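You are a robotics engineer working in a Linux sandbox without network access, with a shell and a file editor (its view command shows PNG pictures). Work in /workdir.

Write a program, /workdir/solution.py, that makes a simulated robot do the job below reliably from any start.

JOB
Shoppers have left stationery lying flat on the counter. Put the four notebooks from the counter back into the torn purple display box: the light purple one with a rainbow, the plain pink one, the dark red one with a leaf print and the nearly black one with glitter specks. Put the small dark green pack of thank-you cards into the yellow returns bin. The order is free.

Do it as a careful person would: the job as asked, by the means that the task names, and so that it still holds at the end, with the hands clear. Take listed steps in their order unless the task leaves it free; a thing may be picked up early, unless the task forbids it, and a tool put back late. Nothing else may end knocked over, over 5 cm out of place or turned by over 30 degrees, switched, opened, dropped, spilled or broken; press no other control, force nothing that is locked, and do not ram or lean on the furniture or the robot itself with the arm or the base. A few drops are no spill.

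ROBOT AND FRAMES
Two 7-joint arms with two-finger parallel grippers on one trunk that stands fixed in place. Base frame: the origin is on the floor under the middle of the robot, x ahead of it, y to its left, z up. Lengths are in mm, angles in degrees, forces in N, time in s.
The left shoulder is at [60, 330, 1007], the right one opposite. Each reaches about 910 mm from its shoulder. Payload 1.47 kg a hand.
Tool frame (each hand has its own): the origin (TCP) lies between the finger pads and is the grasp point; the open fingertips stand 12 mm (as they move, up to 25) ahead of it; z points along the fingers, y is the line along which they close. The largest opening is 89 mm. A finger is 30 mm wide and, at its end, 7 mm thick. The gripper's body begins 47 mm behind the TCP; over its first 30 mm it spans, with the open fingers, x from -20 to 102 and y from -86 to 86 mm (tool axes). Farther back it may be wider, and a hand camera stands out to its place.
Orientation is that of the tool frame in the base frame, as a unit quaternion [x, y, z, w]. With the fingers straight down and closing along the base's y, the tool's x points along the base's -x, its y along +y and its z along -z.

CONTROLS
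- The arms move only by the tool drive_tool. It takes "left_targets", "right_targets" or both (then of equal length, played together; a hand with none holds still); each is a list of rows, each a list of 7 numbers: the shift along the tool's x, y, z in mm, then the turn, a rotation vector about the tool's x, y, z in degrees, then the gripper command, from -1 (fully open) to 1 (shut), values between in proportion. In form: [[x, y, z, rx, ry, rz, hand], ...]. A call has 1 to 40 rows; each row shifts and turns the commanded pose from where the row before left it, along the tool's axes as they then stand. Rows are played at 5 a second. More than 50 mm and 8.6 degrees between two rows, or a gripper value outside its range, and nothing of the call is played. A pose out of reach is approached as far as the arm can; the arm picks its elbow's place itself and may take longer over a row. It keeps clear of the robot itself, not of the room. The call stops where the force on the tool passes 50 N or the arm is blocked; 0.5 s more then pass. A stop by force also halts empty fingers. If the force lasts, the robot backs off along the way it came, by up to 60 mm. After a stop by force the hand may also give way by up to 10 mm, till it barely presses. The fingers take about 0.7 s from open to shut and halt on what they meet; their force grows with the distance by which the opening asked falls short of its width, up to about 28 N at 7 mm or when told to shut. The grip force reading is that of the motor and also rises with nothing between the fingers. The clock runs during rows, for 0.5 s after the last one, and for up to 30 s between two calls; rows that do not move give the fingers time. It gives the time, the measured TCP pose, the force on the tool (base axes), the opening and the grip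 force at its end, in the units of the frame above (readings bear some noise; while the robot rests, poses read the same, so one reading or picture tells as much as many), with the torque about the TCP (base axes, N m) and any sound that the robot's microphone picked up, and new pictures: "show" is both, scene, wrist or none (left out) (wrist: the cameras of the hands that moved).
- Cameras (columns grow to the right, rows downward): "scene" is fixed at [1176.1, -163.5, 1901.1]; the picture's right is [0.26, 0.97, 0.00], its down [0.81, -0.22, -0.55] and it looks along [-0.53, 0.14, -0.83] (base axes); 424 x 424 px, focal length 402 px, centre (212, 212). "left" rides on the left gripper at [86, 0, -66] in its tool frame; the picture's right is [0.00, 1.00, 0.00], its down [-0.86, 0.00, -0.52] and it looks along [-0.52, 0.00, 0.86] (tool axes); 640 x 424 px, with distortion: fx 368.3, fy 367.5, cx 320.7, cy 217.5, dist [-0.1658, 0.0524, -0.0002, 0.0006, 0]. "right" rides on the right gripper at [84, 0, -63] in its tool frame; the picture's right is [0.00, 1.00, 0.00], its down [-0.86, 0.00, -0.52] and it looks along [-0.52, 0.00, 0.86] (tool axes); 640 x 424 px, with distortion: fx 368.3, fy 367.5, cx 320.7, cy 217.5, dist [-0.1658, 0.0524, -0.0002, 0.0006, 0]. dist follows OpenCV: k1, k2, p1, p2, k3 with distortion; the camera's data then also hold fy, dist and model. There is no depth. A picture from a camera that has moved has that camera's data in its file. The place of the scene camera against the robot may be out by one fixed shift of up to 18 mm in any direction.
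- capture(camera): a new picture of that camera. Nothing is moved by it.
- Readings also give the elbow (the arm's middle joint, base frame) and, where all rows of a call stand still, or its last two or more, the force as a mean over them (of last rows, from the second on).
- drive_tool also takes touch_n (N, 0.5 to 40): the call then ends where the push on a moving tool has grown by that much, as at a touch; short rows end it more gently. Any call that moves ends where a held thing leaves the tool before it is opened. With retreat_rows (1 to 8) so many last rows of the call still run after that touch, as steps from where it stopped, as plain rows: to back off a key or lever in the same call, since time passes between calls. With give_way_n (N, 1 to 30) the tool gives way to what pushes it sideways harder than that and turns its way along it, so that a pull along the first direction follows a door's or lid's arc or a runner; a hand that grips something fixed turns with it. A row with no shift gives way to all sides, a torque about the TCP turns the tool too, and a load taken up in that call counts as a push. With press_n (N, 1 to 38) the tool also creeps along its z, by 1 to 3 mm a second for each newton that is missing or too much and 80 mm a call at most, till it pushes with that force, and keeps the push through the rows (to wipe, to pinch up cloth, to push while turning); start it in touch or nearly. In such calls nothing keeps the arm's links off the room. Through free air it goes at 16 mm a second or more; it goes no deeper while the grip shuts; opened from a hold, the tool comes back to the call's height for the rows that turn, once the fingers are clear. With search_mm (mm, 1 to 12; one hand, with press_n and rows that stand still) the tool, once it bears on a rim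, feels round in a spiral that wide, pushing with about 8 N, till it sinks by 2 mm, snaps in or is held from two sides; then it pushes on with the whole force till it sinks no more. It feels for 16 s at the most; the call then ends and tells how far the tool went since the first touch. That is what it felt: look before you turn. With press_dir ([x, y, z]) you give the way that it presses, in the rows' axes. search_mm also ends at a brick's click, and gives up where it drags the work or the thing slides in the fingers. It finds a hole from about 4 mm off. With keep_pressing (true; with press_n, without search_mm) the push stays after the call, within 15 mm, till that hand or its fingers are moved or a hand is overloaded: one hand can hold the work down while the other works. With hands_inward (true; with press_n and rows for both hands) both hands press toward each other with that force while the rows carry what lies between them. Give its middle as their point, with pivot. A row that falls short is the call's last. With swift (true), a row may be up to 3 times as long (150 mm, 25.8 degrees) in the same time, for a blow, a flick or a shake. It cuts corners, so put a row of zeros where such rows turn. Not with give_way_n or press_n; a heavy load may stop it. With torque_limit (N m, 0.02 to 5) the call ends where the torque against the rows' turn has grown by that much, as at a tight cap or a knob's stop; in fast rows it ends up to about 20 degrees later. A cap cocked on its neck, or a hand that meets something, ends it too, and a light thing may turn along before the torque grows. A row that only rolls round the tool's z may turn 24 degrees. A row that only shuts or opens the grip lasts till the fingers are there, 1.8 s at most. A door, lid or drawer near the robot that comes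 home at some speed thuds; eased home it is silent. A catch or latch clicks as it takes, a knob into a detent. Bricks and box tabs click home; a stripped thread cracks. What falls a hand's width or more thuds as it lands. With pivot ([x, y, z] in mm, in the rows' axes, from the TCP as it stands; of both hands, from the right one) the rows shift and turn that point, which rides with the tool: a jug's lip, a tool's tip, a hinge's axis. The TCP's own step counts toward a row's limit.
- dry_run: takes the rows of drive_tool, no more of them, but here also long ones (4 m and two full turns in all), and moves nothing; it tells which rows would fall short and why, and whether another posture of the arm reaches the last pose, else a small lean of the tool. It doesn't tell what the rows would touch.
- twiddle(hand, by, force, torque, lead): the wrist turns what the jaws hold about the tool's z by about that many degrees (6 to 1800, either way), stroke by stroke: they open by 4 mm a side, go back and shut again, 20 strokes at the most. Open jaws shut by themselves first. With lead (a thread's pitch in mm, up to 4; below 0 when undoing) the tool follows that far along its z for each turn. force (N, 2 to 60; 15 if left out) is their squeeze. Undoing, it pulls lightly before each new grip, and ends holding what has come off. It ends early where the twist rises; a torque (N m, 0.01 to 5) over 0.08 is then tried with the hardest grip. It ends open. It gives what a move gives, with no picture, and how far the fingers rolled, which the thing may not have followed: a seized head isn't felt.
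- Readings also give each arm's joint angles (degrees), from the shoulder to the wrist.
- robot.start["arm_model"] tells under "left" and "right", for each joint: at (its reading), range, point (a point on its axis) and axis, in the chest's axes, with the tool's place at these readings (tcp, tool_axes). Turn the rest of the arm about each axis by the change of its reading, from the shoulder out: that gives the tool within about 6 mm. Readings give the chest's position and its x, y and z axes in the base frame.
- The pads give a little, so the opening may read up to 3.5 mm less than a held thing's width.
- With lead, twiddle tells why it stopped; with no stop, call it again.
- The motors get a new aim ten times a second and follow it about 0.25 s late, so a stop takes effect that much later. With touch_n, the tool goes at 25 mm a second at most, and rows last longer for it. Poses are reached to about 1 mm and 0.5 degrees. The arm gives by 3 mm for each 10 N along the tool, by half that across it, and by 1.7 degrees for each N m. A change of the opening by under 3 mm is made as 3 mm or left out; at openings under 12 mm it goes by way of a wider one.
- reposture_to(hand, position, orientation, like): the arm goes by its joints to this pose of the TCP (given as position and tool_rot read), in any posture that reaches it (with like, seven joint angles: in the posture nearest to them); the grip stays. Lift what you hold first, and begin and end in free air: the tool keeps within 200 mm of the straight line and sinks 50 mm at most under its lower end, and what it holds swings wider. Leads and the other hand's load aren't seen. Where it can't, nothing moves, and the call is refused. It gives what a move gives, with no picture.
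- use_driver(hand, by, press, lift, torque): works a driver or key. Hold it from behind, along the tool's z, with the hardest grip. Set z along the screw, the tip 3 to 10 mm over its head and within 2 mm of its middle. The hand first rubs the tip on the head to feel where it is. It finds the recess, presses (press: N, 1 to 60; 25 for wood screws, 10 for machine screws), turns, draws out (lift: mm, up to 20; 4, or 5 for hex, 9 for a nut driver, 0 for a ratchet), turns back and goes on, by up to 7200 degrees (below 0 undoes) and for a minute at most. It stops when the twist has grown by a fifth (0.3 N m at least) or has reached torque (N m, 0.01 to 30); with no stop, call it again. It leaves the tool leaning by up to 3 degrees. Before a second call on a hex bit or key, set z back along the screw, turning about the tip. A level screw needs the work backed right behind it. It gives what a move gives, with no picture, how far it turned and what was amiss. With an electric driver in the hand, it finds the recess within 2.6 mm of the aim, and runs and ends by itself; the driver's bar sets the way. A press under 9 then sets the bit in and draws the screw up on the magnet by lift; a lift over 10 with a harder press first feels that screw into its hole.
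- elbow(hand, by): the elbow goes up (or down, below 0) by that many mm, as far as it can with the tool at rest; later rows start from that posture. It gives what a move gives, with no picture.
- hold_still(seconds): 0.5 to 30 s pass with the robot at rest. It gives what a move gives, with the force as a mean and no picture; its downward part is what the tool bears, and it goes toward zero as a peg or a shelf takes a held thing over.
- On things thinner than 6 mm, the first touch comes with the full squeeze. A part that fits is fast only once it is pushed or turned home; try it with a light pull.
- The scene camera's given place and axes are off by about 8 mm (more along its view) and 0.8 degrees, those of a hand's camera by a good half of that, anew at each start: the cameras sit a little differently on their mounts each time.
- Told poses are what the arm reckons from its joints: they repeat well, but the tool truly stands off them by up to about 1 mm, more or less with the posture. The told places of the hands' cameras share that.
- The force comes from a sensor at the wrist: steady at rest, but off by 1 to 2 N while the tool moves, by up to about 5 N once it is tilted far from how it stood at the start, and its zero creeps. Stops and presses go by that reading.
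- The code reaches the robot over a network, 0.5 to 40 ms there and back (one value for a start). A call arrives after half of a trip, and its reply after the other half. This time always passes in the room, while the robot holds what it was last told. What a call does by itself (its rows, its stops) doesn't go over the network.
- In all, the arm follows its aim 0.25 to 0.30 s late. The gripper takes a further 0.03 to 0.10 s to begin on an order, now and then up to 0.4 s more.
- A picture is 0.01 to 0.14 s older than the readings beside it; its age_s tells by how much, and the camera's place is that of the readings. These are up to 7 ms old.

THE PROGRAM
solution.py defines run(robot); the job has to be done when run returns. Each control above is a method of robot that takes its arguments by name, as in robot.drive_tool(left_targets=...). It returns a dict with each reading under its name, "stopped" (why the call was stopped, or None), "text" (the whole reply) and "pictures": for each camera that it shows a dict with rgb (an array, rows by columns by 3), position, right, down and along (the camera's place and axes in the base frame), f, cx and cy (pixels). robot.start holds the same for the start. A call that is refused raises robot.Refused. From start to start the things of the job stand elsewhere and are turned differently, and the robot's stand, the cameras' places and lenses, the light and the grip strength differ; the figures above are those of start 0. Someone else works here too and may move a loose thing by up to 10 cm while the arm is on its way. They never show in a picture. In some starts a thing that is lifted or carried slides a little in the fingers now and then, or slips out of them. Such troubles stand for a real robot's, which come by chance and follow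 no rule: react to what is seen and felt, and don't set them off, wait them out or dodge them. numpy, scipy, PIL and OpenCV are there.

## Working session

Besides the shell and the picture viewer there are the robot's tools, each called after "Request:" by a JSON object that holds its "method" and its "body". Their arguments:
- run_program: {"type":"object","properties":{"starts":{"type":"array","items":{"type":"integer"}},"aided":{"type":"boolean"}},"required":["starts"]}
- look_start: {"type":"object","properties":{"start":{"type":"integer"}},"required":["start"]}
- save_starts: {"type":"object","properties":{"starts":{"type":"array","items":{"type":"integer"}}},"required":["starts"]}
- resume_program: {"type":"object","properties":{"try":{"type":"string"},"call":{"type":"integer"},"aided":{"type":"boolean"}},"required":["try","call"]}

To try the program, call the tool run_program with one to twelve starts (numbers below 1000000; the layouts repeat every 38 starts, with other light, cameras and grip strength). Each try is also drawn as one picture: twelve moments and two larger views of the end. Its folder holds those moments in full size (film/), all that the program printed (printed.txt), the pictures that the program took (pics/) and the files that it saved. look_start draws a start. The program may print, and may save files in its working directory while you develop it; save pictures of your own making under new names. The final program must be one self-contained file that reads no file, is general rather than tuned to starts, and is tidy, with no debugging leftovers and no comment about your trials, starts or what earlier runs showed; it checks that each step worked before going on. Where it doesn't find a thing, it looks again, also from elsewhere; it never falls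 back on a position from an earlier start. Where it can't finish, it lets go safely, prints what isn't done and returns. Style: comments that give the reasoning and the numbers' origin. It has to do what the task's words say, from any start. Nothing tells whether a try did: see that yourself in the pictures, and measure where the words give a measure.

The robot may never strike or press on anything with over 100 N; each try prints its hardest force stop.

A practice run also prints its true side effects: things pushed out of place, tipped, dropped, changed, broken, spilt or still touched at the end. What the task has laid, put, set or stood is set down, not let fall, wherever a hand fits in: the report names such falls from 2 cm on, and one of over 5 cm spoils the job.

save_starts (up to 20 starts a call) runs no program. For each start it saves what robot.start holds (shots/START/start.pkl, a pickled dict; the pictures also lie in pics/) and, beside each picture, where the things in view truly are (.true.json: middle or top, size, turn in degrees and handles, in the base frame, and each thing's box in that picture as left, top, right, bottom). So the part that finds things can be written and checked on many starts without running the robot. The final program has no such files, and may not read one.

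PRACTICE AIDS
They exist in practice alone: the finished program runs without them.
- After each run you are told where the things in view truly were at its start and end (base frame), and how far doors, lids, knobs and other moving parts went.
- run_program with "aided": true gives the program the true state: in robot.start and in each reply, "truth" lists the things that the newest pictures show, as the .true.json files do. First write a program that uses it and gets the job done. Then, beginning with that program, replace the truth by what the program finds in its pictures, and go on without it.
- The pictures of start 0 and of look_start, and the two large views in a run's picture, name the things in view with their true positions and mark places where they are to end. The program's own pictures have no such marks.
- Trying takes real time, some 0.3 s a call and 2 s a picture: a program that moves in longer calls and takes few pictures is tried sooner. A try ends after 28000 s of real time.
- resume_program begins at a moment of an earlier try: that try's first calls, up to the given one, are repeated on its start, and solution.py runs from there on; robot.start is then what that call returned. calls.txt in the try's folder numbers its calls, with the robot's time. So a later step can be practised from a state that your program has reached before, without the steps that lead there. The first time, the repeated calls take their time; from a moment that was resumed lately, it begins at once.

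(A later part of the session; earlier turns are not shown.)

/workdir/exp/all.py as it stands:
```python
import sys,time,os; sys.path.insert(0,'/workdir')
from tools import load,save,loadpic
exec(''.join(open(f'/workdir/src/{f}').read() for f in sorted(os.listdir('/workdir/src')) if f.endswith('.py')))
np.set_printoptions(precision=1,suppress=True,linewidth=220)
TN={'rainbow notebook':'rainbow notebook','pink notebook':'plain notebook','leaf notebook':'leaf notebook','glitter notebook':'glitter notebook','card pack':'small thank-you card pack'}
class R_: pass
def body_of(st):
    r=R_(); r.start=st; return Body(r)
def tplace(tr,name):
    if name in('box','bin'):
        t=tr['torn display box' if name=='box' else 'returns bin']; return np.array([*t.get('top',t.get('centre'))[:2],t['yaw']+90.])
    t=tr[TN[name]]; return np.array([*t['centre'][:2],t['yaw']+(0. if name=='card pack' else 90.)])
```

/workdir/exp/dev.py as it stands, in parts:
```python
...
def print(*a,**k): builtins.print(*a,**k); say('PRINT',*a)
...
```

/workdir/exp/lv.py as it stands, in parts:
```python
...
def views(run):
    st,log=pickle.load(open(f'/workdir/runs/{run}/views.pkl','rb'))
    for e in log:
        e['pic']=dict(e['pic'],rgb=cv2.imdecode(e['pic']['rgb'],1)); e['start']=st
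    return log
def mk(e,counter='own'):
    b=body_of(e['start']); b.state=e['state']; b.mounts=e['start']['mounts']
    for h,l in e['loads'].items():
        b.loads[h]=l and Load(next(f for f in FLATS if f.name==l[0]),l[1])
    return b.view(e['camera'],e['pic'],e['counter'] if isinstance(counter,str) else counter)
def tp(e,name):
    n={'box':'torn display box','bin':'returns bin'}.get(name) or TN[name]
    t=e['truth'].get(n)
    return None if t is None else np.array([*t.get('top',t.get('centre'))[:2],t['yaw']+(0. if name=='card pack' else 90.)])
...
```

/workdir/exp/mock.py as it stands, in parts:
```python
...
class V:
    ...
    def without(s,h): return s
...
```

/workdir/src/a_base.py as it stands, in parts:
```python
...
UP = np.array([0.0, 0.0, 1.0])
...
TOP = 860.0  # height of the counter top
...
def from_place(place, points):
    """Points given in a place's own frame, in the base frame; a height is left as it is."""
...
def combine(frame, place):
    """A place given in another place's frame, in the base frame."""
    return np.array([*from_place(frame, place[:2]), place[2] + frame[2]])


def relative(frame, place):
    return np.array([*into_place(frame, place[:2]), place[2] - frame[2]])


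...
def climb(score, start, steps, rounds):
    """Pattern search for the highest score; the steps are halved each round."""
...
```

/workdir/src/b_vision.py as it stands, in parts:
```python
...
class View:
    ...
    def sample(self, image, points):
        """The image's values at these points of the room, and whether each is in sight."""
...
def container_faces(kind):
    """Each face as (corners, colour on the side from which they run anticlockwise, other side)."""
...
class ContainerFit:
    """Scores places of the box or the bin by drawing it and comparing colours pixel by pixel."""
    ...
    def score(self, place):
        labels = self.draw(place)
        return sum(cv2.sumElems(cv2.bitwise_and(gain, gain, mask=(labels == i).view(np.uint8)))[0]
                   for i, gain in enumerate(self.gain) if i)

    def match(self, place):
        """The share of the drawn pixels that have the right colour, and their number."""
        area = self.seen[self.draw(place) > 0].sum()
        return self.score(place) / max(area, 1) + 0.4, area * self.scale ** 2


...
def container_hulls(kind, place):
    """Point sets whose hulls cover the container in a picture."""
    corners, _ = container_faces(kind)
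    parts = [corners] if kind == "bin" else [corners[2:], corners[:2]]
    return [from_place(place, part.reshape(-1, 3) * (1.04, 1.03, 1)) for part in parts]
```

View /workdir/tmp/a.png

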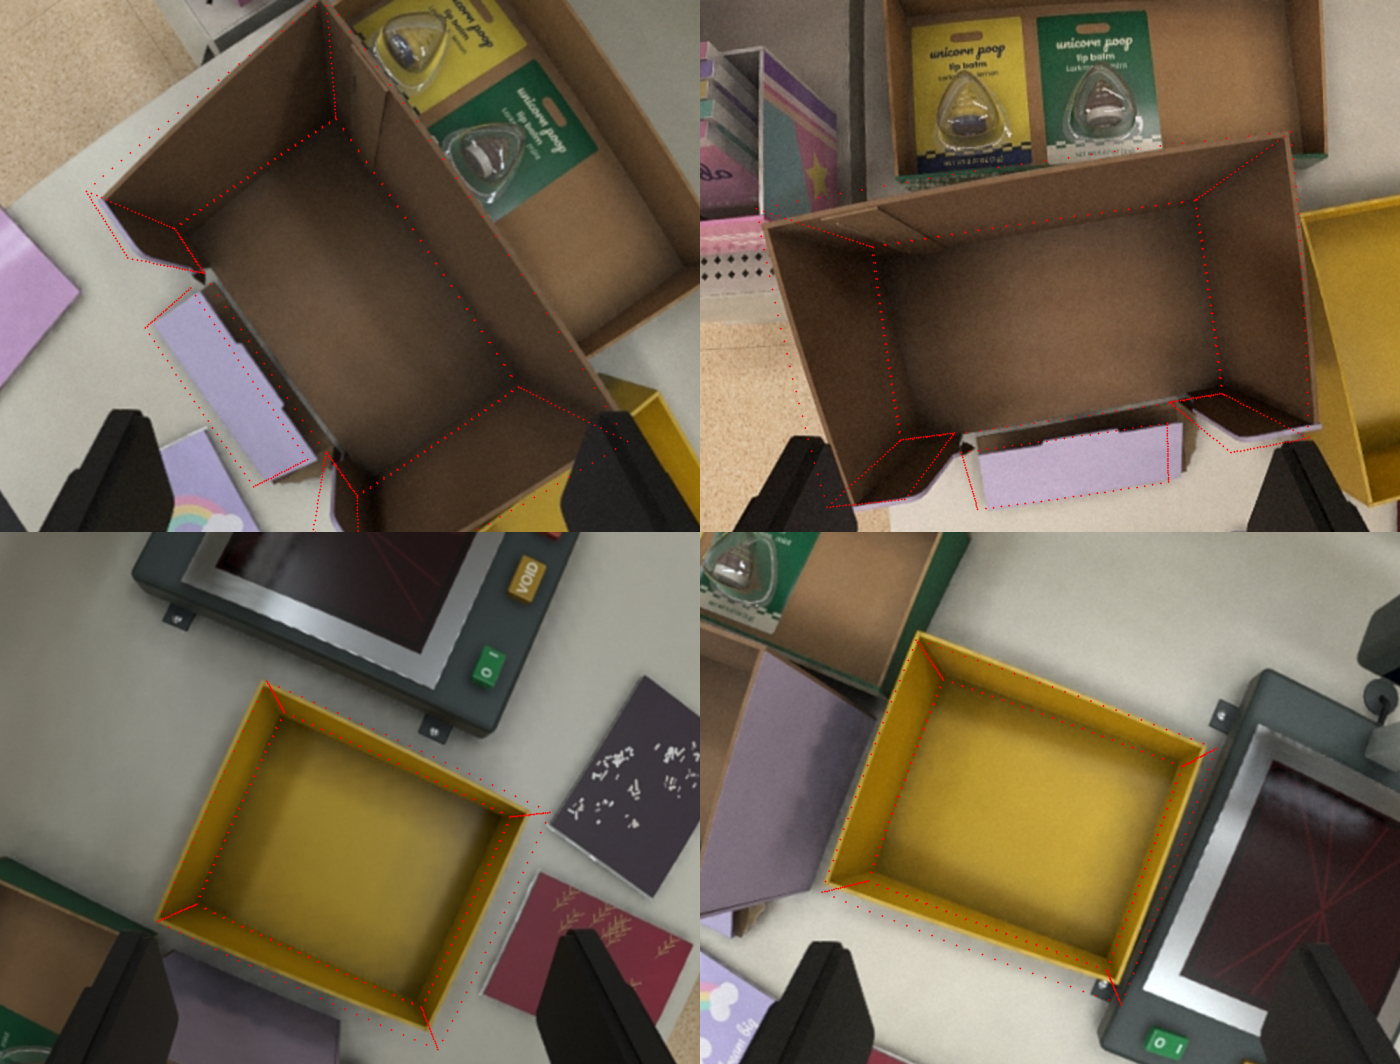

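```bash
cd /workdir && export OMP_NUM_THREADS=1; cat > tmp/t.py <<'E'
exec(open('/workdir/exp/lv.py').read())
data=[]
for r in ('012_start9','013_start0','013_start1','013_start2','013_start4'):
    L=views(r); t={k:next(tp(e,k) for e in L if tp(e,k) is not None) for k in('box','bin')}
    for e in L[1:8]:
        v=mk(e); v=v.without(container_hulls('box',t['box']))
        if ContainerFit(v,'bin',1).match(t['bin'])[1]>9000: data.append([v,t['bin'],t['bin'].copy()])
print(len(data))
def sc(d):
    global BIN_X,BIN_Y,BIN_HIGH
    BIN_X,BIN_Y,BIN_HIGH=d; tot=0
    for f,x in zip(fits,data):
        c,_=container_faces('bin'); a=np.roll(c,-1,1); f.outlines=np.stack([c+(a-c)*t for t in (0,1/3,2/3)],2).reshape(len(c),-1,3); tot+=f.score(x[2])
    return tot
fits=[ContainerFit(x[0],'bin',1) for x in data]; d=np.array([98,83,80.])
for it in range(4):
    sc(d)
    for f,x in zip(fits,data): x[2]=climb(f.score,x[2],(2,2,1),3)[0]
    d,_=climb(sc,d,(1,1,2),3); E=np.array([x[2]-x[1] for x in data]); print(d,E.mean(0),E.std(0))
print(np.c_[E,[f.match(x[2])[0] for f,x in zip(fits,data)]].T)
E
python3 tmp/t.py
```

```text
18
[98.  83.2 76. ] [-0.6 -0.4 -0. ] [6.  4.9 1.2]
[98.  83.2 76. ] [-0.8 -0.8  0.2] [6.8 5.2 1.6]
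[98.  83.2 76. ] [-0.8 -0.8  0.5] [7.1 5.1 2.1]
[98.  83.2 76. ] [-0.8 -0.8  0.5] [7.1 5.1 2.1]
[[ -2.    0.   -1.5  -7.    4.5   8.    5.5  -4.    5.  -20.   10.    0.    2.5   2.    4.5 -10.   -6.   -6.5]
 [-11.    0.5  -1.5   0.5   2.    4.    6.   -7.5   5.   -5.5  -6.   -2.5   0.    9.5  -7.    1.5   0.   -3. ]
 [ -1.2   0.    0.5   0.8  -0.5  -0.2   0.5  -0.2   0.5   7.    5.2   0.    0.5   0.   -1.5   0.   -1.8  -1. ]
 [  0.9   0.9   1.    1.    0.9   0.9   0.9   0.9   1.    0.9   0.9   0.9   0.9   0.9   1.    0.9   1.    1. ]]
```

```bash
cd /workdir; export OMP_NUM_THREADS=1; cat tmp/mock_all.txt | cut -c1-170; pgrep -f exp/mock.py; cat > exp/rim.py <<'E'
exec(open('/workdir/exp/lv.py').read())
def rimseg(kind,d):
    if kind=='bin':
        x,y,h=d; r=[(x,-y,h),(x,y,h),(-x,y,h),(-x,-y,h),(x,-y,h)]; s=list(zip(r,r[1:]))
    else:
        xb,xf,y,hb,hf,fx,fy0,fy1,fz,g=d
        r=[(-xf,g,hf),(-xf,y,hf),(xb,y,hb),(xb,0,hb),(xb,-y,hb),(-xf,-y,hf),(-xf,-g,hf)]; s=list(zip(r,r[1:]))+[((-fx,fy0,fz),(-fx,fy1,fz))]
    return np.array(s,float)+UP*TOP
def contrast(v,seg,place,widths):
    a,b=from_place(place,seg).transpose(1,0,2); P=np.linspace(a,b,22)[1:-1]
    out=np.cross(P-v.eye,b-a); out/=np.linalg.norm(out,axis=-1,keepdims=True)
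    val,seen=v.sample(v.logs,P+np.outer((1,-1),widths)[:,:,None,None,None]*out)
    return (np.tanh(np.linalg.norm(val[0]-val[1],axis=-1)/0.5)*seen[0]*seen[1]*np.linalg.norm(b-a,axis=1)).mean()
def gather(kind,runs):
    data=[]
    for r in runs:
        L=views(r); t={k:next(tp(e,k) for e in L if tp(e,k) is not None) for k in('box','bin')}
        for i,e in enumerate(L[:8]):
            if not i: continue
            v=mk(e); v.logs=np.log(cv2.GaussianBlur(v.cam['rgb'].astype(np.float32),(0,0),0.7)+4)
            if kind=='bin': v=v.without(container_hulls('box',t['box']))
            if ContainerFit(v,kind,1).match(t[kind])[1]>(15000 if kind=='bin' else 45000): data.append([v,t[kind],t[kind].copy(),(r,i)])
    return data
if __name__=='__main__':
  for kind,d in (('bin',[98,83,83.]),('box',[77,75,127,167,130,135,-80,62,5,95.])):
    data=gather(kind,('012_start9','013_start0','013_start1','013_start2','013_start4')); d=np.array(d)
    for it in range(4):
        w=(3,6) if it<1 else (1.5,3)
        for x in data: x[2]=climb(lambda p:contrast(x[0],rimseg(kind,d),p,w),x[2],(2,2,1),3)[0]
        m=np.median([relative(x[1],x[2]) for x in data],0)
        for x in data: x[2]=combine(x[2],-m)
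        st=np.ones(len(d)); 
        if kind=='box': st[[6,7,9]]=0
        d,_=climb(lambda d:sum(contrast(x[0],rimseg(kind,d),x[2],w) for x in data),d,st*1.5,3); E=np.array([x[2]-x[1] for x in data]); print(kind,d,m,E.std(0))
    print(E.T, [x[3][1] for x in data])
E
python3 exp/rim.py
```

```text
0 done 5 {'begin': 27, 'route_t': 3.1, 'slide': 9, 'pinch': 5, 'stand': 4, 'lay': 1} clock 292 calls 162 cpu 46
1 done 5 {'begin': 28, 'route_t': 1.5, 'slide': 10, 'pinch': 5, 'stand': 4, 'lay': 1} clock 289 calls 153 cpu 41
rainbow notebook: there is no place to pinch the rainbow notebook
rainbow notebook: there is no place to pinch the rainbow notebook
leaf notebook: there is no place to pinch the leaf notebook
leaf notebook: there is no place to pinch the leaf notebook
2 done 5 {'begin': 31, 'route_t': 6.0, 'slide': 13, 'pinch': 5, 'lay': 1, 'recover': 4, 'find': 4, 'stand': 4} clock 328 calls 187 cpu 73
rainbow notebook: there is no place to pinch the rainbow notebook
pink notebook: there is no place to pinch the pink notebook
leaf notebook: there is no place to pinch the leaf notebook
glitter notebook: there is no place to pinch the glitter notebook
rainbow notebook: there is no place to pinch the rainbow notebook
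pink notebook: there is no place to pinch the pink notebook
leaf notebook: there is no place to pinch the leaf notebook
glitter notebook: there is no place to pinch the glitter notebook
rainbow notebook: there is no place to pinch the rainbow notebook
pink notebook: there is no place to pinch the pink notebook
leaf notebook: there is no place to pinch the leaf notebook
glitter notebook: there is no place to pinch the glitter notebook
rainbow notebook: there is no place to pinch the rainbow notebook
pink notebook: there is no place to pinch the pink notebook
leaf notebook: there is no place to pinch the leaf notebook
glitter notebook: there is no place to pinch the glitter notebook
rainbow notebook: there is no place to pinch the rainbow notebook
pink notebook: there is no place to pinch the pink notebook
leaf notebook: there is no place to pinch the leaf notebook
glitter notebook: there is no place to pinch the glitter notebook
Not done: the rainbow notebook is not in the box.
Not done: the pink notebook is not in the box.
Not done: the leaf notebook is not in the box.
Not done: the glitter notebook is not in the box.
3 done 1 {'begin': 24, 'route_t': 2.7, 'slide': 22, 'pinch': 1, 'lay': 1, 'recover': 20, 'find': 16} clock 148 calls 98 cpu 139
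4 done 5 {'begin': 29, 'route_t': 3.8, 'slide': 11, 'pinch': 5, 'stand': 4, 'lay': 1} clock 330 calls 175 cpu 54
5 done 5 {'begin': 27, 'route_t': 4.2, 'slide': 9, 'pinch': 5, 'stand': 4, 'lay': 1} clock 299 calls 160 cpu 50
6 done 5 {'begin': 27, 'route_t': 2.6, 'slide': 9, 'pinch': 5, 'stand': 4, 'lay': 1} clock 295 calls 153 cpu 49
rainbow notebook: there is no place to pinch the rainbow notebook
pink notebook: there is no place to pinch the pink notebook
leaf notebook: there is no place to pinch the leaf notebook
glitter notebook: there is no place to pinch the glitter notebook
rainbow notebook: there is no place to pinch the rainbow notebook
pink notebook: there is no place to pinch the pink notebook
leaf notebook: there is no place to pinch the leaf notebook
glitter notebook: there is no place to pinch the glitter notebook
rainbow notebook: there is no place to pinch the rainbow notebook
pink notebook: there is no place to pinch the pink notebook
leaf notebook: there is no place to pinch the leaf notebook
glitter notebook: there is no place to pinch the glitter notebook
rainbow notebook: there is no place to pinch the rainbow notebook
pink notebook: there is no place to pinch the pink notebook
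leaf notebook: there is no place to pinch the leaf notebook
glitter notebook: there is no place to pinch the glitter notebook
rainbow notebook: there is no place to pinch the rainbow notebook
pink notebook: there is no place to pinch the pink notebook
leaf notebook: there is no place to pinch the leaf notebook
glitter notebook: there is no place to pinch the glitter notebook
Not done: the rainbow notebook is not in the box.
Not done: the pink notebook is not in the box.
Not done: the leaf notebook is not in the box.
Not done: the glitter notebook is not in the box.
7 done 1 {'begin': 24, 'route_t': 0.4, 'slide': 22, 'pinch': 1, 'lay': 1, 'recover': 20, 'find': 16} clock 149 calls 98 cpu 138
rainbow notebook: there is no place to pinch the rainbow notebook
pink notebook: there is no place to pinch the pink notebook
leaf notebook: there is no place to pinch the leaf notebook
glitter notebook: there is no place to pinch the glitter notebook
rainbow notebook: there is no place to pinch the rainbow notebook
pink notebook: there is no place to pinch the pink notebook
leaf notebook: there is no place to pinch the leaf notebook
glitter notebook: there is no place to pinch the glitter notebook
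rainbow notebook: there is no place to pinch the rainbow notebook
pink notebook: there is no place to pinch the pink notebook
leaf notebook: there is no place to pinch the leaf notebook
glitter notebook: there is no place to pinch the glitter notebook
rainbow notebook: there is no place to pinch the rainbow notebook
pink notebook: there is no place to pinch the pink notebook
leaf notebook: there is no place to pinch the leaf notebook
glitter notebook: there is no place to pinch the glitter notebook
rainbow notebook: there is no place to pinch the rainbow notebook
pink notebook: there is no place to pinch the pink notebook
leaf notebook: there is no place to pinch the leaf notebook
glitter notebook: there is no place to pinch the glitter notebook
Not done: the rainbow notebook is not in the box.
Not done: the pink notebook is not in the box.
Not done: the leaf notebook is not in the box.
Not done: the glitter notebook is not in the box.
8 done 1 {'begin': 24, 'route_t': 0.5, 'slide': 22, 'pinch': 1, 'lay': 1, 'recover': 20, 'find': 16} clock 148 calls 97 cpu 131
9 done 5 {'begin': 29, 'route_t': 2.7, 'slide': 11, 'pinch': 5, 'stand': 4, 'lay': 1} clock 311 calls 166 cpu 55
rainbow notebook: there is no place to pinch the rainbow notebook
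pink notebook: there is no place to pinch the pink notebook
leaf notebook: there is no place to pinch the leaf notebook
pink notebook: there is no place to pinch the pink notebook
pink notebook: there is no place to pinch the pink notebook
pink notebook: there is no place to pinch the pink notebook
pink notebook: there is no place to pinch the pink notebook
Not done: the pink notebook is not in the box.
10 done 4 {'begin': 32, 'route_t': 1.4, 'slide': 18, 'pinch': 4, 'lay': 1, 'recover': 7, 'find': 6, 'stand': 3} clock 293 calls 158 cpu 92
pink notebook: there is no place to pinch the pink notebook
rainbow notebook: there is no place to pinch the rainbow notebook
pink notebook: there is no place to pinch the pink notebook
glitter notebook: there is no place to pinch the glitter notebook
glitter notebook: there is no place to pinch the glitter notebook
11 done 5 {'begin': 34, 'route_t': 1.9, 'slide': 16, 'recover': 5, 'pinch': 5, 'lay': 1, 'stand': 4, 'find': 5} clock 327 calls 176 cpu 91
12 done 5 {'begin': 30, 'route_t': 3.0, 'slide': 12, 'pinch': 5, 'stand': 4, 'lay': 1} clock 315 calls 164 cpu 65
13 done 5 {'begin': 27, 'route_t': 2.3, 'slide': 9, 'pinch': 5, 'stand': 4, 'lay': 1} clock 297 calls 161 cpu 39
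14 done 5 {'begin': 29, 'route_t': 4.7, 'slide': 11, 'pinch': 5, 'stand': 4, 'noroute': 1, 'lay': 1} clock 312 calls 167 cpu 48
pink notebook: no arm has a way to do this step
glitter notebook: there is no place to pinch the glitter notebook
glitter notebook: no arm has a way to do this step
glitter notebook: no arm has a way to do this step
15 done 5 {'begin': 36, 'route_t': 66.0, 'slide': 12, 'pinch': 8, 'stand': 4, 'noroute': 17, 'recover': 4, 'lay': 1, 'find': 4} clock 351 calls 192 cpu 125
16 done 5 {'begin': 27, 'route_t': 4.1, 'slide': 9, 'pinch': 5, 'stand': 4, 'lay': 1} clock 291 calls 155 cpu 52
17 done 5 {'begin': 28, 'route_t': 1.8, 'slide': 10, 'pinch': 5, 'stand': 4, 'lay': 1} clock 308 calls 166 cpu 39
card pack: there is no place to pinch the card pack
card pack: there is no place to pinch the card pack
card pack: there is no place to pinch the card pack
card pack: there is no place to pinch the card pack
card pack: there is no place to pinch the card pack
Not done: the card pack is not in the bin.
18 done 4 {'begin': 28, 'route_t': 6.7, 'slide': 14, 'pinch': 4, 'stand': 4, 'recover': 5, 'find': 4} clock 295 calls 160 cpu 70
19 done 5 {'begin': 28, 'route_t': 2.1, 'slide': 10, 'pinch': 5, 'stand': 4, 'lay': 1} clock 294 calls 155 cpu 52
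3389
bin [95.4 82.2 73.6] [ 2.  -0.7  0.5] [3.2 4.  1. ]
bin [97.6 82.6 72.9] [ 3.  -1.1  0.5] [3.6 2.4 1.2]
bin [98.8 83.  70.2] [ 3.5 -0.9  0.8] [5.5 2.4 1.5]
bin [100.2  83.4  68.8] [ 3.4 -0.1  0.8] [6.6 2.7 1.5]
[[ 5.2 -3.3  4.7  2.   6.3 11.3  2.5 12.8 13.8 -7.2 -3.7]
 [ 0.2  0.8  1.3  2.9  0.3  1.5 -2.   2.2  4.5 -5.6 -2.3]
 [ 0.2  0.   1.5 -0.5  0.   2.  -1.2  1.  -2.8  2.2 -1.5]] [6, 7, 6, 7, 7, 6, 7, 1, 2, 6, 7]
box [ 78.9  76.1 128.9 161.  128.5 135.  -80.   62.    3.5  95. ] [-0.4 -2.   1. ] [2.6 3.1 0.7]
box [ 80.   75.4 130.  156.1 132.2 136.5 -80.   62.    1.2  95. ] [-1.5 -2.   1.2] [2.8 1.8 1. ]
box [ 78.5  75.  130.4 155.  131.1 135.8 -80.   62.   -0.2  95. ] [ 0.4 -1.9  1.2] [3.3 1.7 1. ]
box [ 78.5  75.  131.1 153.1 130.  136.5 -80.   62.   -2.1  95. ] [-0.1 -2.1  1. ] [3.4 1.5 1.3]
[[-2.5  6.  -2.2  2.9  4.8  0.  -2.5]
 [ 0.  -1.2  3.2  0.5 -0.7 -0.4 -1.9]
 [-0.5 -2.   1.5  1.5  1.2 -1.2  0. ]] [6, 5, 6, 6, 6, 5, 6]
```

```bash
cd /workdir && pkill -f exp/mock.py; ls; wc -l src/*.py; cat src/a_base.py src/b_vision.py
```

```text
build.sh
ed.py
exp
mont.py
pics
runs
shots
solution.py
src
start0
tmp
tools.py
  163 src/a_base.py
  374 src/b_vision.py
   78 src/c_kin.py
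  117 src/d_space.py
  299 src/e_body.py
   72 src/f_lane.py
  182 src/g_plan.py
  394 src/h_job.py
 1679 total
"""Tidy a shop counter: four notebooks into their display box, a card pack into the returns bin.

Each of the five things is wider than the jaws open, so each is handled the way a person takes
a card off a table: slid by its cover till one end overhangs the counter's front edge, and
pinched there by its faces. A notebook is then stood in the box, leaning on a side wall; the
pack is laid flat in the bin. Every step starts from a fresh picture and is checked afterwards.

Lengths are in mm, angles in degrees, forces in N. A "place" is (x, y, yaw) on the counter.
"""
import contextlib
import copy
import itertools
import re
from dataclasses import dataclass, replace

import cv2
import numpy as np
from scipy import ndimage, sparse
from scipy.interpolate import interp1d
from scipy.sparse.csgraph import dijkstra
from scipy.spatial.transform import Rotation, Slerp

HANDS = ("left", "right")
UP = np.array([0.0, 0.0, 1.0])
OPEN = 88.8  # the widest opening
TOP = 860.0  # height of the counter top


@dataclass(frozen=True)
class Flat:
    """A thing to put away. Its own x runs along its length."""
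    name: str
    colour: str
    length: float
    width: float
    thick: float
    home: str

    # A notebook is pinched at a short edge, to be stood up; the pack at a long one, which leaves
    # the hand more room in the bin.
    @property
    def pinch_yaw(self):
        return 0.0 if self.home == "box" else 90.0

    @property
    def along(self):
        return self.length if self.home == "box" else self.width

    @property
    def across(self):
        return self.width if self.home == "box" else self.length


FLATS = (
    Flat("rainbow notebook", "lilac", 152, 108, 7, "box"),
    Flat("pink notebook", "pink", 152, 108, 7, "box"),
    Flat("leaf notebook", "red", 152, 108, 7, "box"),
    Flat("glitter notebook", "plum", 152, 108, 7, "box"),
    Flat("card pack", "green", 125, 105, 9.5, "bin"),
)

# The display box, measured from pictures. Its own x points from the torn front to the back
# wall; the side walls slope down to the front, where only a strip is left on either side.
BOX_X, BOX_Y = 77.0, 128.0  # half sizes, outside
BOX_BACK, BOX_FRONT = 167.0, 141.0  # heights
BOX_GAP = 85.0  # half width of the torn opening
FLAP_REACH, FLAP_HIGH = 140.0, 27.0  # the torn flap lies on the counter before the opening
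# The returns bin; its own x runs along its length.
BIN_X, BIN_Y, BIN_HIGH = 100.0, 85.0, 85.0
WALL = 3.0  # thickness of the walls and floors of both


class Trouble(Exception):
    """A step did not go as planned; the job carries on from a fresh look."""


class Dropped(Trouble):
    """The jaws have shut on nothing."""


def other(hand):
    return HANDS[hand == "left"]


# ---------------------------------------------------------------------------------- geometry

def unit(v):
    v = np.asarray(v, float)
    return v / np.linalg.norm(v)


def turn(axis, angle):
    return Rotation.from_rotvec(unit(axis) * np.radians(angle)).as_matrix()


def heading(yaw):
    return np.array([np.cos(np.radians(yaw)), np.sin(np.radians(yaw)), 0.0])


def bearing(v):
    return np.degrees(np.arctan2(v[1], v[0]))


def wrap(angle, period=360.0):
    return (angle + period / 2) % period - period / 2


def axes(z, x):
    """The tool orientation with the fingers along z and the camera toward x."""
    z = unit(z)
    x = unit(x - z * np.dot(x, z))
    return np.column_stack([x, np.cross(z, x), z])


def from_place(place, points):
    """Points given in a place's own frame, in the base frame; a height is left as it is."""
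    out = np.array(points, float)
    c, s = np.cos(np.radians(place[2])), np.sin(np.radians(place[2]))
    x, y = out[..., 0].copy(), out[..., 1].copy()
    out[..., 0], out[..., 1] = place[0] + c * x - s * y, place[1] + s * x + c * y
    return out


def into_place(place, points):
    out = np.array(points, float)
    out[..., :2] -= place[:2]
    return from_place((0, 0, -place[2]), out)


def combine(frame, place):
    """A place given in another place's frame, in the base frame."""
    return np.array([*from_place(frame, place[:2]), place[2] + frame[2]])


def relative(frame, place):
    return np.array([*into_place(frame, place[:2]), place[2] - frame[2]])


def lattice(*ranges):
    return np.stack(np.meshgrid(*ranges, indexing="ij"), -1).reshape(-1, len(ranges))


def ramp(value, zero, one):
    return np.clip((value - zero) / (one - zero), 0, 1)


def climb(score, start, steps, rounds):
    """Pattern search for the highest score; the steps are halved each round."""
    best, top = np.array(start, float), score(np.array(start, float))
    steps = np.array(steps, float)
    for _ in range(rounds):
        for _ in range(25):
            before = top
            for move in np.concatenate([np.diag(steps), -np.diag(steps)]):
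                value = score(best + move)
                if value > top:
                    best, top = best + move, value
            if top == before:
                break
        steps /= 2
    return best, top


# ------------------------------------------------------------------------------------ vision

class View:
    """One picture, with its colours taken relative to the counter top's."""

    def __init__(self, picture, mount, centres, radii, counter):
        """mount: how far the camera sits from its told place, along the picture's axes. The
        spheres cover the robot's own parts, which block the view."""
        self.cam = picture
        self.basis = np.array([picture[k] for k in ("right", "down", "along")], float)
        self.eye = picture["position"] + mount @ self.basis
        self.on_hand = "dist" in picture
        rgb = cv2.GaussianBlur(picture["rgb"].astype(np.float32), (0, 0), 0.7)
        self.shape = rgb.shape[:2]
        self.seen = np.ones(self.shape, np.float32)
        depths = (centres - self.eye) @ self.basis[2]
        blur = 4 if self.on_hand else 22  # how far the camera's told place may be out
        for uv, depth, radius in zip(self.project(centres), depths, radii):
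            if depth > radius + 25:
                cv2.circle(self.seen, uv.astype(int), int(self.cam["f"] * (radius + blur) / depth), 0, -1)
        logs = np.log(rgb + 4)
        logs -= self.counter_colour(logs, counter)
        self.colours = self.classify(logs[..., 1], logs[..., 0] - logs[..., 1],
                                     logs[..., 2] - logs[..., 1])
        self.light = np.log(rgb.max(2) + 4)
        self.colours["top"] = np.max([self.colours[name] for name in
                                      ("counter", *(flat.colour for flat in FLATS))], 0)

    def counter_colour(self, logs, counter):
        """The counter is the largest bright and nearly neutral surface; the floor is warmer."""
        pixels = logs[::3, ::3][self.seen[::3, ::3] > 0]
        if counter is not None:
            strip = lattice(np.arange(10, 260, 8), np.arange(-1300, -10, 8), [TOP])
            values, seen = self.sample(logs, from_place(counter, strip))
            if seen.sum() > 150:
                pixels = values[seen > 0.99]
        warmth = pixels[:, 0] - pixels[:, 2]
        magenta = (pixels[:, 0] + pixels[:, 2]) / 2 - pixels[:, 1]
        plain = ((warmth > -0.15) & (warmth < 0.4) & (magenta > -0.11) & (magenta < 0.04)
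                 & (pixels[:, 1] > np.percentile(pixels[:, 1], 95) - 0.4))
        if plain.sum() < 30:
            return np.median(pixels, axis=0)
        pixels, warmth = pixels[plain], warmth[plain]
        counts, edges = np.histogram(warmth, np.arange(-0.15, 0.41, 0.01))
        counts = ndimage.gaussian_filter1d(counts.astype(float), 2)
        mode = edges[np.argmax(counts * np.exp(-3 * np.maximum(edges[:-1], 0.1)))]
        return np.median(pixels[abs(warmth - mode) < 0.05], axis=0)

    @staticmethod
    def classify(light, red, blue):
        """How well each pixel fits each colour, 0 to 1, from log brightness and log ratios to
        green. The ramps lie between the values measured for the things and their neighbours."""
        magenta = (red + blue) / 2
        pastel = ramp(magenta, 0.02, 0.09) * ramp(blue, 0.02, 0.1) * ramp(light, -0.7, -0.5)
        return {
            "counter": ramp(np.hypot(red, blue), 0.15, 0.06) * ramp(light, -0.45, -0.2),
            "lilac": pastel,
            "pink": pastel * ramp(red, 0.02, 0.1),
            "red": ramp(red - blue, 0.08, 0.3) * ramp(blue, -0.04, 0.05) * ramp(light, -0.1, -0.4),
            "plum": (ramp(light, -0.2, -0.6) * ramp(magenta, 0.03, 0.08)
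                     * ramp(red - blue, 0.2, 0.08) * ramp(light, -1.9, -1.5)),
            "green": ramp(red, -0.06, -0.16) * ramp(light, -0.1, -0.4) * ramp(blue, -0.3, -0.18),
            "box outside": ramp(blue, 0.04, 0.14) * ramp(red - blue, -0.02, -0.08)
                           * ramp(magenta, 0.03, 0.08) * ramp(light, -1.4, -1.1),
            "box inside": (ramp(red, 0.08, 0.18) * ramp(blue, 0.0, -0.1) * ramp(blue, -0.75, -0.55)
                           * ramp(light, -0.35, -0.6)),
            "bin": ramp(blue, -0.45, -0.75) * ramp(red, 0.55, 0.4) * ramp(red, -0.05, 0.03),
            "pinkness": red - 0.4 * blue,
        }

    def project(self, points):
        """Pixel positions; points behind the camera or far outside the lens go off the picture."""
        local = (np.asarray(points, float) - self.eye) @ self.basis.T
        depth = np.maximum(local[..., 2], 1.0)
        x, y = local[..., 0] / depth, local[..., 1] / depth
        if self.on_hand:
            k1, k2 = self.cam["dist"][:2]  # the tangential terms are below half a pixel
            r2 = np.minimum(x * x + y * y, 2.0)
            x, y = x * (1 + k1 * r2 + k2 * r2 * r2), y * (1 + k1 * r2 + k2 * r2 * r2)
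        uv = np.stack([self.cam["cx"] + self.cam["f"] * x,
                       self.cam["cy"] + self.cam.get("fy", self.cam["f"]) * y], -1)
        uv[local[..., 2] < 1] = -8000
        return np.clip(uv, -8000, 8000)

    def sample(self, image, points):
        """The image's values at these points of the room, and whether each is in sight."""
        uv = self.project(points).astype(np.float32)
        shape = uv.shape[:-1]
        count = int(np.prod(shape))
        uv = np.resize(uv, (count // 1024 + 1, 1024, 2))  # remap limits the length of a side
        values = cv2.remap(image, uv, None, cv2.INTER_LINEAR).reshape(-1, *image.shape[2:])
        seen = cv2.remap(self.seen, uv, None, cv2.INTER_LINEAR).ravel()
        return values[:count].reshape(shape + image.shape[2:]), seen[:count].reshape(shape)

    def without(self, hulls):
        """The same view with the hulls of these point sets taken as hidden."""
        view = copy.copy(self)
        view.seen = self.seen.copy()
        for points in hulls:
            points = points[(points - self.eye) @ self.basis[2] > 5]
            if len(points) > 2:
                cv2.fillConvexPoly(view.seen, cv2.convexHull(self.project(points).astype(np.int32)), 0)
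        return view


# The outline of an open finger as its own camera sees it: straight pieces in the tool's frame,
# up the back, over the tip and down the pad. Fitted to pictures.
FINGER_OUTLINE = np.array([[(15, 53.5, -24), (15, 53.5, -6)], [(15, 52.5, -4), (15, 52.5, 9.5)],
                           [(15, 51.5, 11), (15, 46.8, 11)], [(12, 44.4, 10.4), (-12, 44.4, 10.4)],
                           [(-13.5, 44.4, 5.4), (-13.5, 44.4, -10.6)]])


def find_mount(views, position, rotation):
    """How far a hand's camera sits from where these views have it, going by where its black
    fingers show. They are fully open in all views; the tool's pose is that of the last one."""
    view, light = views[-1], np.max([view.light for view in views], 0)  # the brightest background
    mirror = np.array([(1, 1, 1), (1, -1, 1)])[:, None, None]
    starts, ends = np.moveaxis(position + FINGER_OUTLINE * mirror @ rotation.T, 2, 0)
    points = np.linspace(starts, ends, 10)
    out = np.cross(points - view.eye, ends - starts) * mirror[..., 1]
    out /= np.linalg.norm(out, axis=-1, keepdims=True)

    def best(shifts, width):
        moved = points - (shifts @ view.basis)[:, None, None, None]
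        contrast = sum(np.tanh(view.sample(light, moved + out * w)[0] - view.sample(light, moved - out * w)[0])
                       for w in (width, width / 2)).mean((1, 2, 3))
        return contrast.max(), shifts[np.argmax(contrast)]

    found = []
    for depth in np.arange(-20, 21, 4.0):  # the error is largest along the view
        _, shift = best(lattice(*[np.arange(-12, 13, 1.5)] * 2, [depth]), 1.8)
        found.append(best(shift + lattice(*[np.linspace(-2, 2, 9)] * 3), 0.7))
    _, shift = max(found, key=lambda f: f[0])
    return best(shift + lattice(*[np.linspace(-1, 1, 9)] * 3), 0.4)[1]


def edge_support(views, points, inward, width):
    """Per row of points along a line, how many have counter on the inner side and, on the outer
    side, neither counter nor a thing that lies on it."""
    total = 0
    for view in views:
        inner, seen_in = view.sample(view.colours["counter"], points + inward * width)
        outer, seen_out = view.sample(view.colours["top"], points - inward * width)
        weight = 1.0 if view.on_hand else 0.2  # the scene camera is coarser and less well placed
        total = total + weight * (inner * (1 - outer) * seen_in * seen_out).sum(-1)
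    return total


def counter_share(views, points):
    """For points on the counter's plane: 1 where the cameras that see them show counter."""
    values, seen = np.moveaxis([view.sample(view.colours["counter"], points) for view in views], 1, 0)
    return ramp((values * seen).sum(0) / np.maximum(seen.sum(0), 0.5), 0.5, 0.85)


def find_front(views):
    """A place on the counter's front edge, with x into the counter and y to the left, or None.
    First the tightest line with next to no counter before it, then where the colour changes."""
    def lines(offsets, yaw, pitch):
        points = lattice(offsets, np.arange(-1200, 800, pitch), [TOP]).reshape(len(offsets), -1, 3)
        return from_place((0, 0, yaw), points)

    offsets, yaws = np.arange(-100, 700, 10.0), np.arange(-75, 76, 2.5)
    masses = [counter_share(views, lines(offsets, yaw, 15)).sum(1) for yaw in yaws]
    table = ndimage.correlate1d(masses, np.r_[np.full(22, -1.6), 0, np.linspace(1, 0, 22)])
    table[:, (offsets < 120) | (offsets > 480)] = 0  # inside the robot's stand, or out of its reach
    i, j = np.unravel_index(np.argmax(table), table.shape)
    line = offsets[j], yaws[i]
    for widths, steps in (((8, 14, 22), (8, 1.2)), ((2, 4, 8), (2, 0.3))):
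        line, support = climb(lambda p: np.mean([edge_support(
            views, lines([p[0]], p[1], 5), heading(p[1]), w) for w in widths]), line, steps, 3)
    return combine((0, 0, line[1]), (line[0], 0, 0)) if support * 5 > 150 else None  # mm seen


def find_corner(views, front):
    """The counter's frame: the place of its front left corner, or None."""
    ends = np.arange(-500, 1100, 2.0)
    points = lattice(np.arange(5, 200, 5), ends, [TOP]).reshape(-1, len(ends), 3)
    points = from_place(front, points.transpose(1, 0, 2))
    support = np.mean([edge_support(views, points, heading(front[2] - 90), w) for w in (3, 7, 14)], 0)
    beyond = ndimage.correlate1d(counter_share(views, points[:, :30]).mean(1),
                                 np.r_[np.zeros(141), np.full(120, 1 / 120)], mode="constant")
    support *= ramp(beyond, 0.3, 0.1)  # no more counter from 20 to 260 mm on
    return combine(front, (0, ends[np.argmax(support)], 0)) if support.max() * 5 > 30 else None


def front_edge(view, counter, near):
    """How far the front edge beside a point lies from where it is expected, in this picture."""
    along = into_place(counter, near[:2])[1] + np.arange(-220, 220, 3.0)
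    shifts = np.arange(-20, 20.1, 0.5)
    points = lattice(shifts, along[along < -5], [TOP]).reshape(len(shifts), -1, 3)
    support = np.mean([edge_support([view], from_place(counter, points), heading(counter[2]), w)
                       for w in (1, 2, 4)], 0)
    return shifts[np.argmax(support)] if support.max() * 3 > 30 else None  # mm seen


def flat_fit(view, flat, place, bands, lift=0.0):
    """Per side, how clearly the cover's colour ends there; and the share of it that is seen."""
    half = np.array([flat.length, flat.width]) / 2
    normals = np.array([[1, 0], [0, 1], [-1, 0], [0, -1]])
    along = np.linspace(-0.92, 0.92, 24)[None, :, None] * normals[:, None, ::-1]
    rim = (normals[:, None] + along) * half
    shifts = np.outer([-1, 1], bands)[:, :, None, None, None] * normals[:, None]
    points = rim + shifts
    points = np.concatenate([points, np.full_like(points[..., :1], TOP + flat.thick + lift)], -1)
    values, seen = view.sample(view.colours[flat.colour], from_place(place, points))
    seen = seen[0] * seen[1]
    return ((values[0] - values[1]) * seen).mean((0, 2)), seen.mean((0, 2))


def flat_cover(view, flat, place):
    """The share of the visible cover that has the thing's colour, and the visible share."""
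    points = lattice(np.linspace(-0.45, 0.45, 14) * flat.length,
                     np.linspace(-0.45, 0.45, 10) * flat.width, [TOP + flat.thick])
    points = from_place(place, points)
    values, seen = view.sample(view.colours[flat.colour], points)
    tinted = values * seen > 0.5
    if flat.colour in ("lilac", "pink") and tinted.sum() > 5:
        pinkness = np.median(view.sample(view.colours["pinkness"], points)[0][tinted])
        if (pinkness > 0.015) != (flat.colour == "pink"):
            return 0.0, seen.mean()
    return (values * seen).sum() / max(seen.sum(), 1), seen.mean()


def find_flat(views, flat, counter, near=None, radius=170):
    """The place of a thing lying on the counter, or None."""
    pitch = 5.0
    if near is None:
        xs, ys = np.arange(-120, 620, pitch), np.arange(-1400, 120, pitch)
    else:
        centre = into_place(counter, near[:2])
        xs, ys = (c + np.arange(-radius - 100, radius + 100, pitch) for c in centre)
    grid = from_place(counter, lattice(xs, ys, [TOP + flat.thick])).reshape(len(xs), len(ys), 3)
    tint, weight = 0, 0
    for view in views:
        values, seen = view.sample(view.colours[flat.colour], grid)
        tint, weight = tint + values * seen, weight + seen
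    tint = (tint / np.maximum(weight, 1)).astype(np.float32)

    # Coarse: a rectangle of the cover's colour with other colours all round it.
    cells = lattice(*[np.arange(-23, 24) * pitch] * 2)
    yaws = np.arange(0, 180, 10.0)
    scores = []
    for yaw in yaws:
        out = (abs(into_place(np.array([0, 0, yaw]), cells)) - (flat.length / 2, flat.width / 2)).max(1)
        inner, ring = out < 0, (out >= 0) & (out < 20)
        kernel = (inner / inner.sum() - ring / ring.sum()).reshape(47, 47).astype(np.float32)
        scores.append(cv2.filter2D(tint, -1, kernel, borderType=cv2.BORDER_CONSTANT))
    best_yaw, best = np.argmax(scores, 0), np.max(scores, 0)
    best[(xs < -15)[:, None] | (ys > 15)[None]] = 0  # a thing's middle lies over the counter
    peaks = np.argwhere((best == ndimage.maximum_filter(best, 13)) & (best > 0.2))

    # Fine: the four sides, in each picture on its own since each camera errs differently.
    found = []
    for i, j in sorted(peaks, key=lambda p: -best[p[0], p[1]])[:4]:
        for view in views:
            place = np.array([*grid[i, j, :2], counter[2] + yaws[best_yaw[i, j]]])
            if flat_cover(view, flat, place)[1] < 0.3:
                continue
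            for bands, steps in (((3, 7, 12), (6, 6, 5)), ((1, 2, 4), (1.6, 1.6, 1.2))):
                place, _ = climb(lambda p: flat_fit(view, flat, p, bands)[0].sum(), place, steps, 3)
            sides, _ = flat_fit(view, flat, place, (3, 5))
            fixed = min(max(sides[0], sides[2]), max(sides[1], sides[3]))  # needs two adjacent sides
            if flat_cover(view, flat, place)[0] > 0.4 and fixed > 0.25:
                found.append((sides.mean() * (1.0 if view.on_hand else 0.75), place))
    if not found:
        return None
    quality, place = max(found, key=lambda f: f[0])
    return place if quality > 0.45 else None


def container_faces(kind):
    """Each face as (corners, colour on the side from which they run anticlockwise, other side)."""
    def wall(a, b, high_a, high_b):
        return [(*a, 0), (*b, 0), (*b, high_b), (*a, high_a)]

    x, y = (BOX_X, BOX_Y) if kind == "box" else (BIN_X, BIN_Y)
    floor = [(-x, -y, WALL), (-x, y, WALL), (x, y, WALL), (x, -y, WALL)]
    if kind == "bin":
        ring = [(x, -y), (x, y), (-x, y), (-x, -y), (x, -y)]
        faces = [(f, "bin", "bin") for f in
                 [floor] + [wall(a, b, BIN_HIGH, BIN_HIGH) for a, b in zip(ring, ring[1:])]]
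    else:
        flap = [(-FLAP_REACH, 76, 3), (-FLAP_REACH, -76, 3), (-x - 9, -76, FLAP_HIGH), (-x - 9, 76, FLAP_HIGH)]
        faces = [(f, "box outside", "box inside") for f in (
            floor, flap,
            wall((x, -y), (x, y), BOX_BACK, BOX_BACK),
            wall((x, y), (-x, y), BOX_BACK, BOX_FRONT),
            wall((-x, -y), (x, -y), BOX_FRONT, BOX_BACK),
            wall((-x, y), (-x, BOX_GAP), BOX_FRONT, BOX_FRONT),
            wall((-x, -BOX_GAP), (-x, -y), BOX_FRONT, BOX_FRONT))]
    return np.array([f[0] for f in faces], float) + UP * TOP, [f[1:] for f in faces]


class ContainerFit:
    """Scores places of the box or the bin by drawing it and comparing colours pixel by pixel."""

    def __init__(self, view, kind, scale):
        self.view, self.scale = view, scale
        corners, self.paints = container_faces(kind)
        self.normals = np.cross(corners[:, 1] - corners[:, 0], corners[:, 2] - corners[:, 1])
        self.middles = corners.mean(1)
        ahead = np.roll(corners, -1, 1)  # points along the sides too: the lens bends them
        self.outlines = np.stack([corners + (ahead - corners) * t for t in (0, 1 / 3, 2 / 3)], 2)
        self.outlines = self.outlines.reshape(len(corners), -1, 3)
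        self.names = sorted({paint for pair in self.paints for paint in pair})

        def shrink(image):
            return cv2.resize(image, None, fx=1 / scale, fy=1 / scale, interpolation=cv2.INTER_AREA)

        self.seen = shrink(view.seen)
        self.gain = np.array([0 * self.seen] + [shrink((view.colours[name] - 0.4) * view.seen)
                                                for name in self.names])

    def draw(self, place):
        sight = into_place(place, self.view.eye) - self.middles
        outside = (sight * self.normals).sum(1) > 0
        uv = (self.view.project(from_place(place, self.outlines)) + 0.5) / self.scale - 0.5
        labels = np.zeros(self.seen.shape, np.uint8)
        if uv.min() > -1000:
            for i in np.argsort(outside, kind="stable"):  # outer faces hide inner ones
                label = 1 + self.names.index(self.paints[i][0 if outside[i] else 1])
                cv2.fillPoly(labels, [np.round(uv[i] * 8).astype(np.int32)], label, shift=3)
        return labels

    def score(self, place):
        labels = self.draw(place)
        return sum(cv2.sumElems(cv2.bitwise_and(gain, gain, mask=(labels == i).view(np.uint8)))[0]
                   for i, gain in enumerate(self.gain) if i)

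    def match(self, place):
        """The share of the drawn pixels that have the right colour, and their number."""
        area = self.seen[self.draw(place) > 0].sum()
        return self.score(place) / max(area, 1) + 0.4, area * self.scale ** 2


def find_container(views, kind, counter, near=None):
    """The place of the box or the bin, or None."""
    coarse = [ContainerFit(view, kind, 4) for view in views]
    if near is None:
        spots = from_place(counter, lattice(np.arange(100, 700, 25), np.arange(-1000, 0, 25)))
        yaws = counter[2] + np.arange(0, 360 if kind == "box" else 180, 30)
    else:
        spots = near[:2] + lattice(*[np.arange(-120, 121, 30)] * 2)
        yaws = near[2] + np.array([-25, 0, 25])
    # Only spots where a cloud of points inside the container shows its colours are drawn.
    cloud = lattice([-60, -20, 20, 60], [-60, -20, 20, 60], TOP + np.array([10, 40, 70]))
    points = np.c_[spots, np.zeros(len(spots))][:, None] + cloud
    votes = 0
    for fit in coarse:
        values, seen = fit.view.sample(sum(fit.view.colours[name] for name in fit.names), points)
        votes = votes + ((values - 0.3) * seen).sum(1)
    starts = [np.array([*spot, yaw]) for spot in spots[np.argsort(-votes)[:25]] for yaw in yaws]
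    if near is not None:
        starts.append(near)

    def total(fits):
        return lambda place: sum(fit.score(place) for fit in fits)

    starts = sorted(starts, key=total(coarse), reverse=True)[:6]
    place, _ = max((climb(total(coarse), s, (16, 16, 8), 3) for s in starts), key=lambda r: r[1])
    fine = [ContainerFit(view, kind, 1) for view in views]
    clear = [fit for fit in fine if fit.view.on_hand and fit.match(place)[1] > 5000] or fine
    place, _ = climb(total(clear), place, (4, 4, 2), 3)
    shares, areas = np.array([fit.match(place) for fit in fine]).T
    return place if areas.sum() > 1500 and shares @ areas / areas.sum() > 0.55 else None


def container_hulls(kind, place):
    """Point sets whose hulls cover the container in a picture."""
    corners, _ = container_faces(kind)
    parts = [corners] if kind == "bin" else [corners[2:], corners[:2]]
    return [from_place(place, part.reshape(-1, 3) * (1.04, 1.03, 1)) for part in parts]
```

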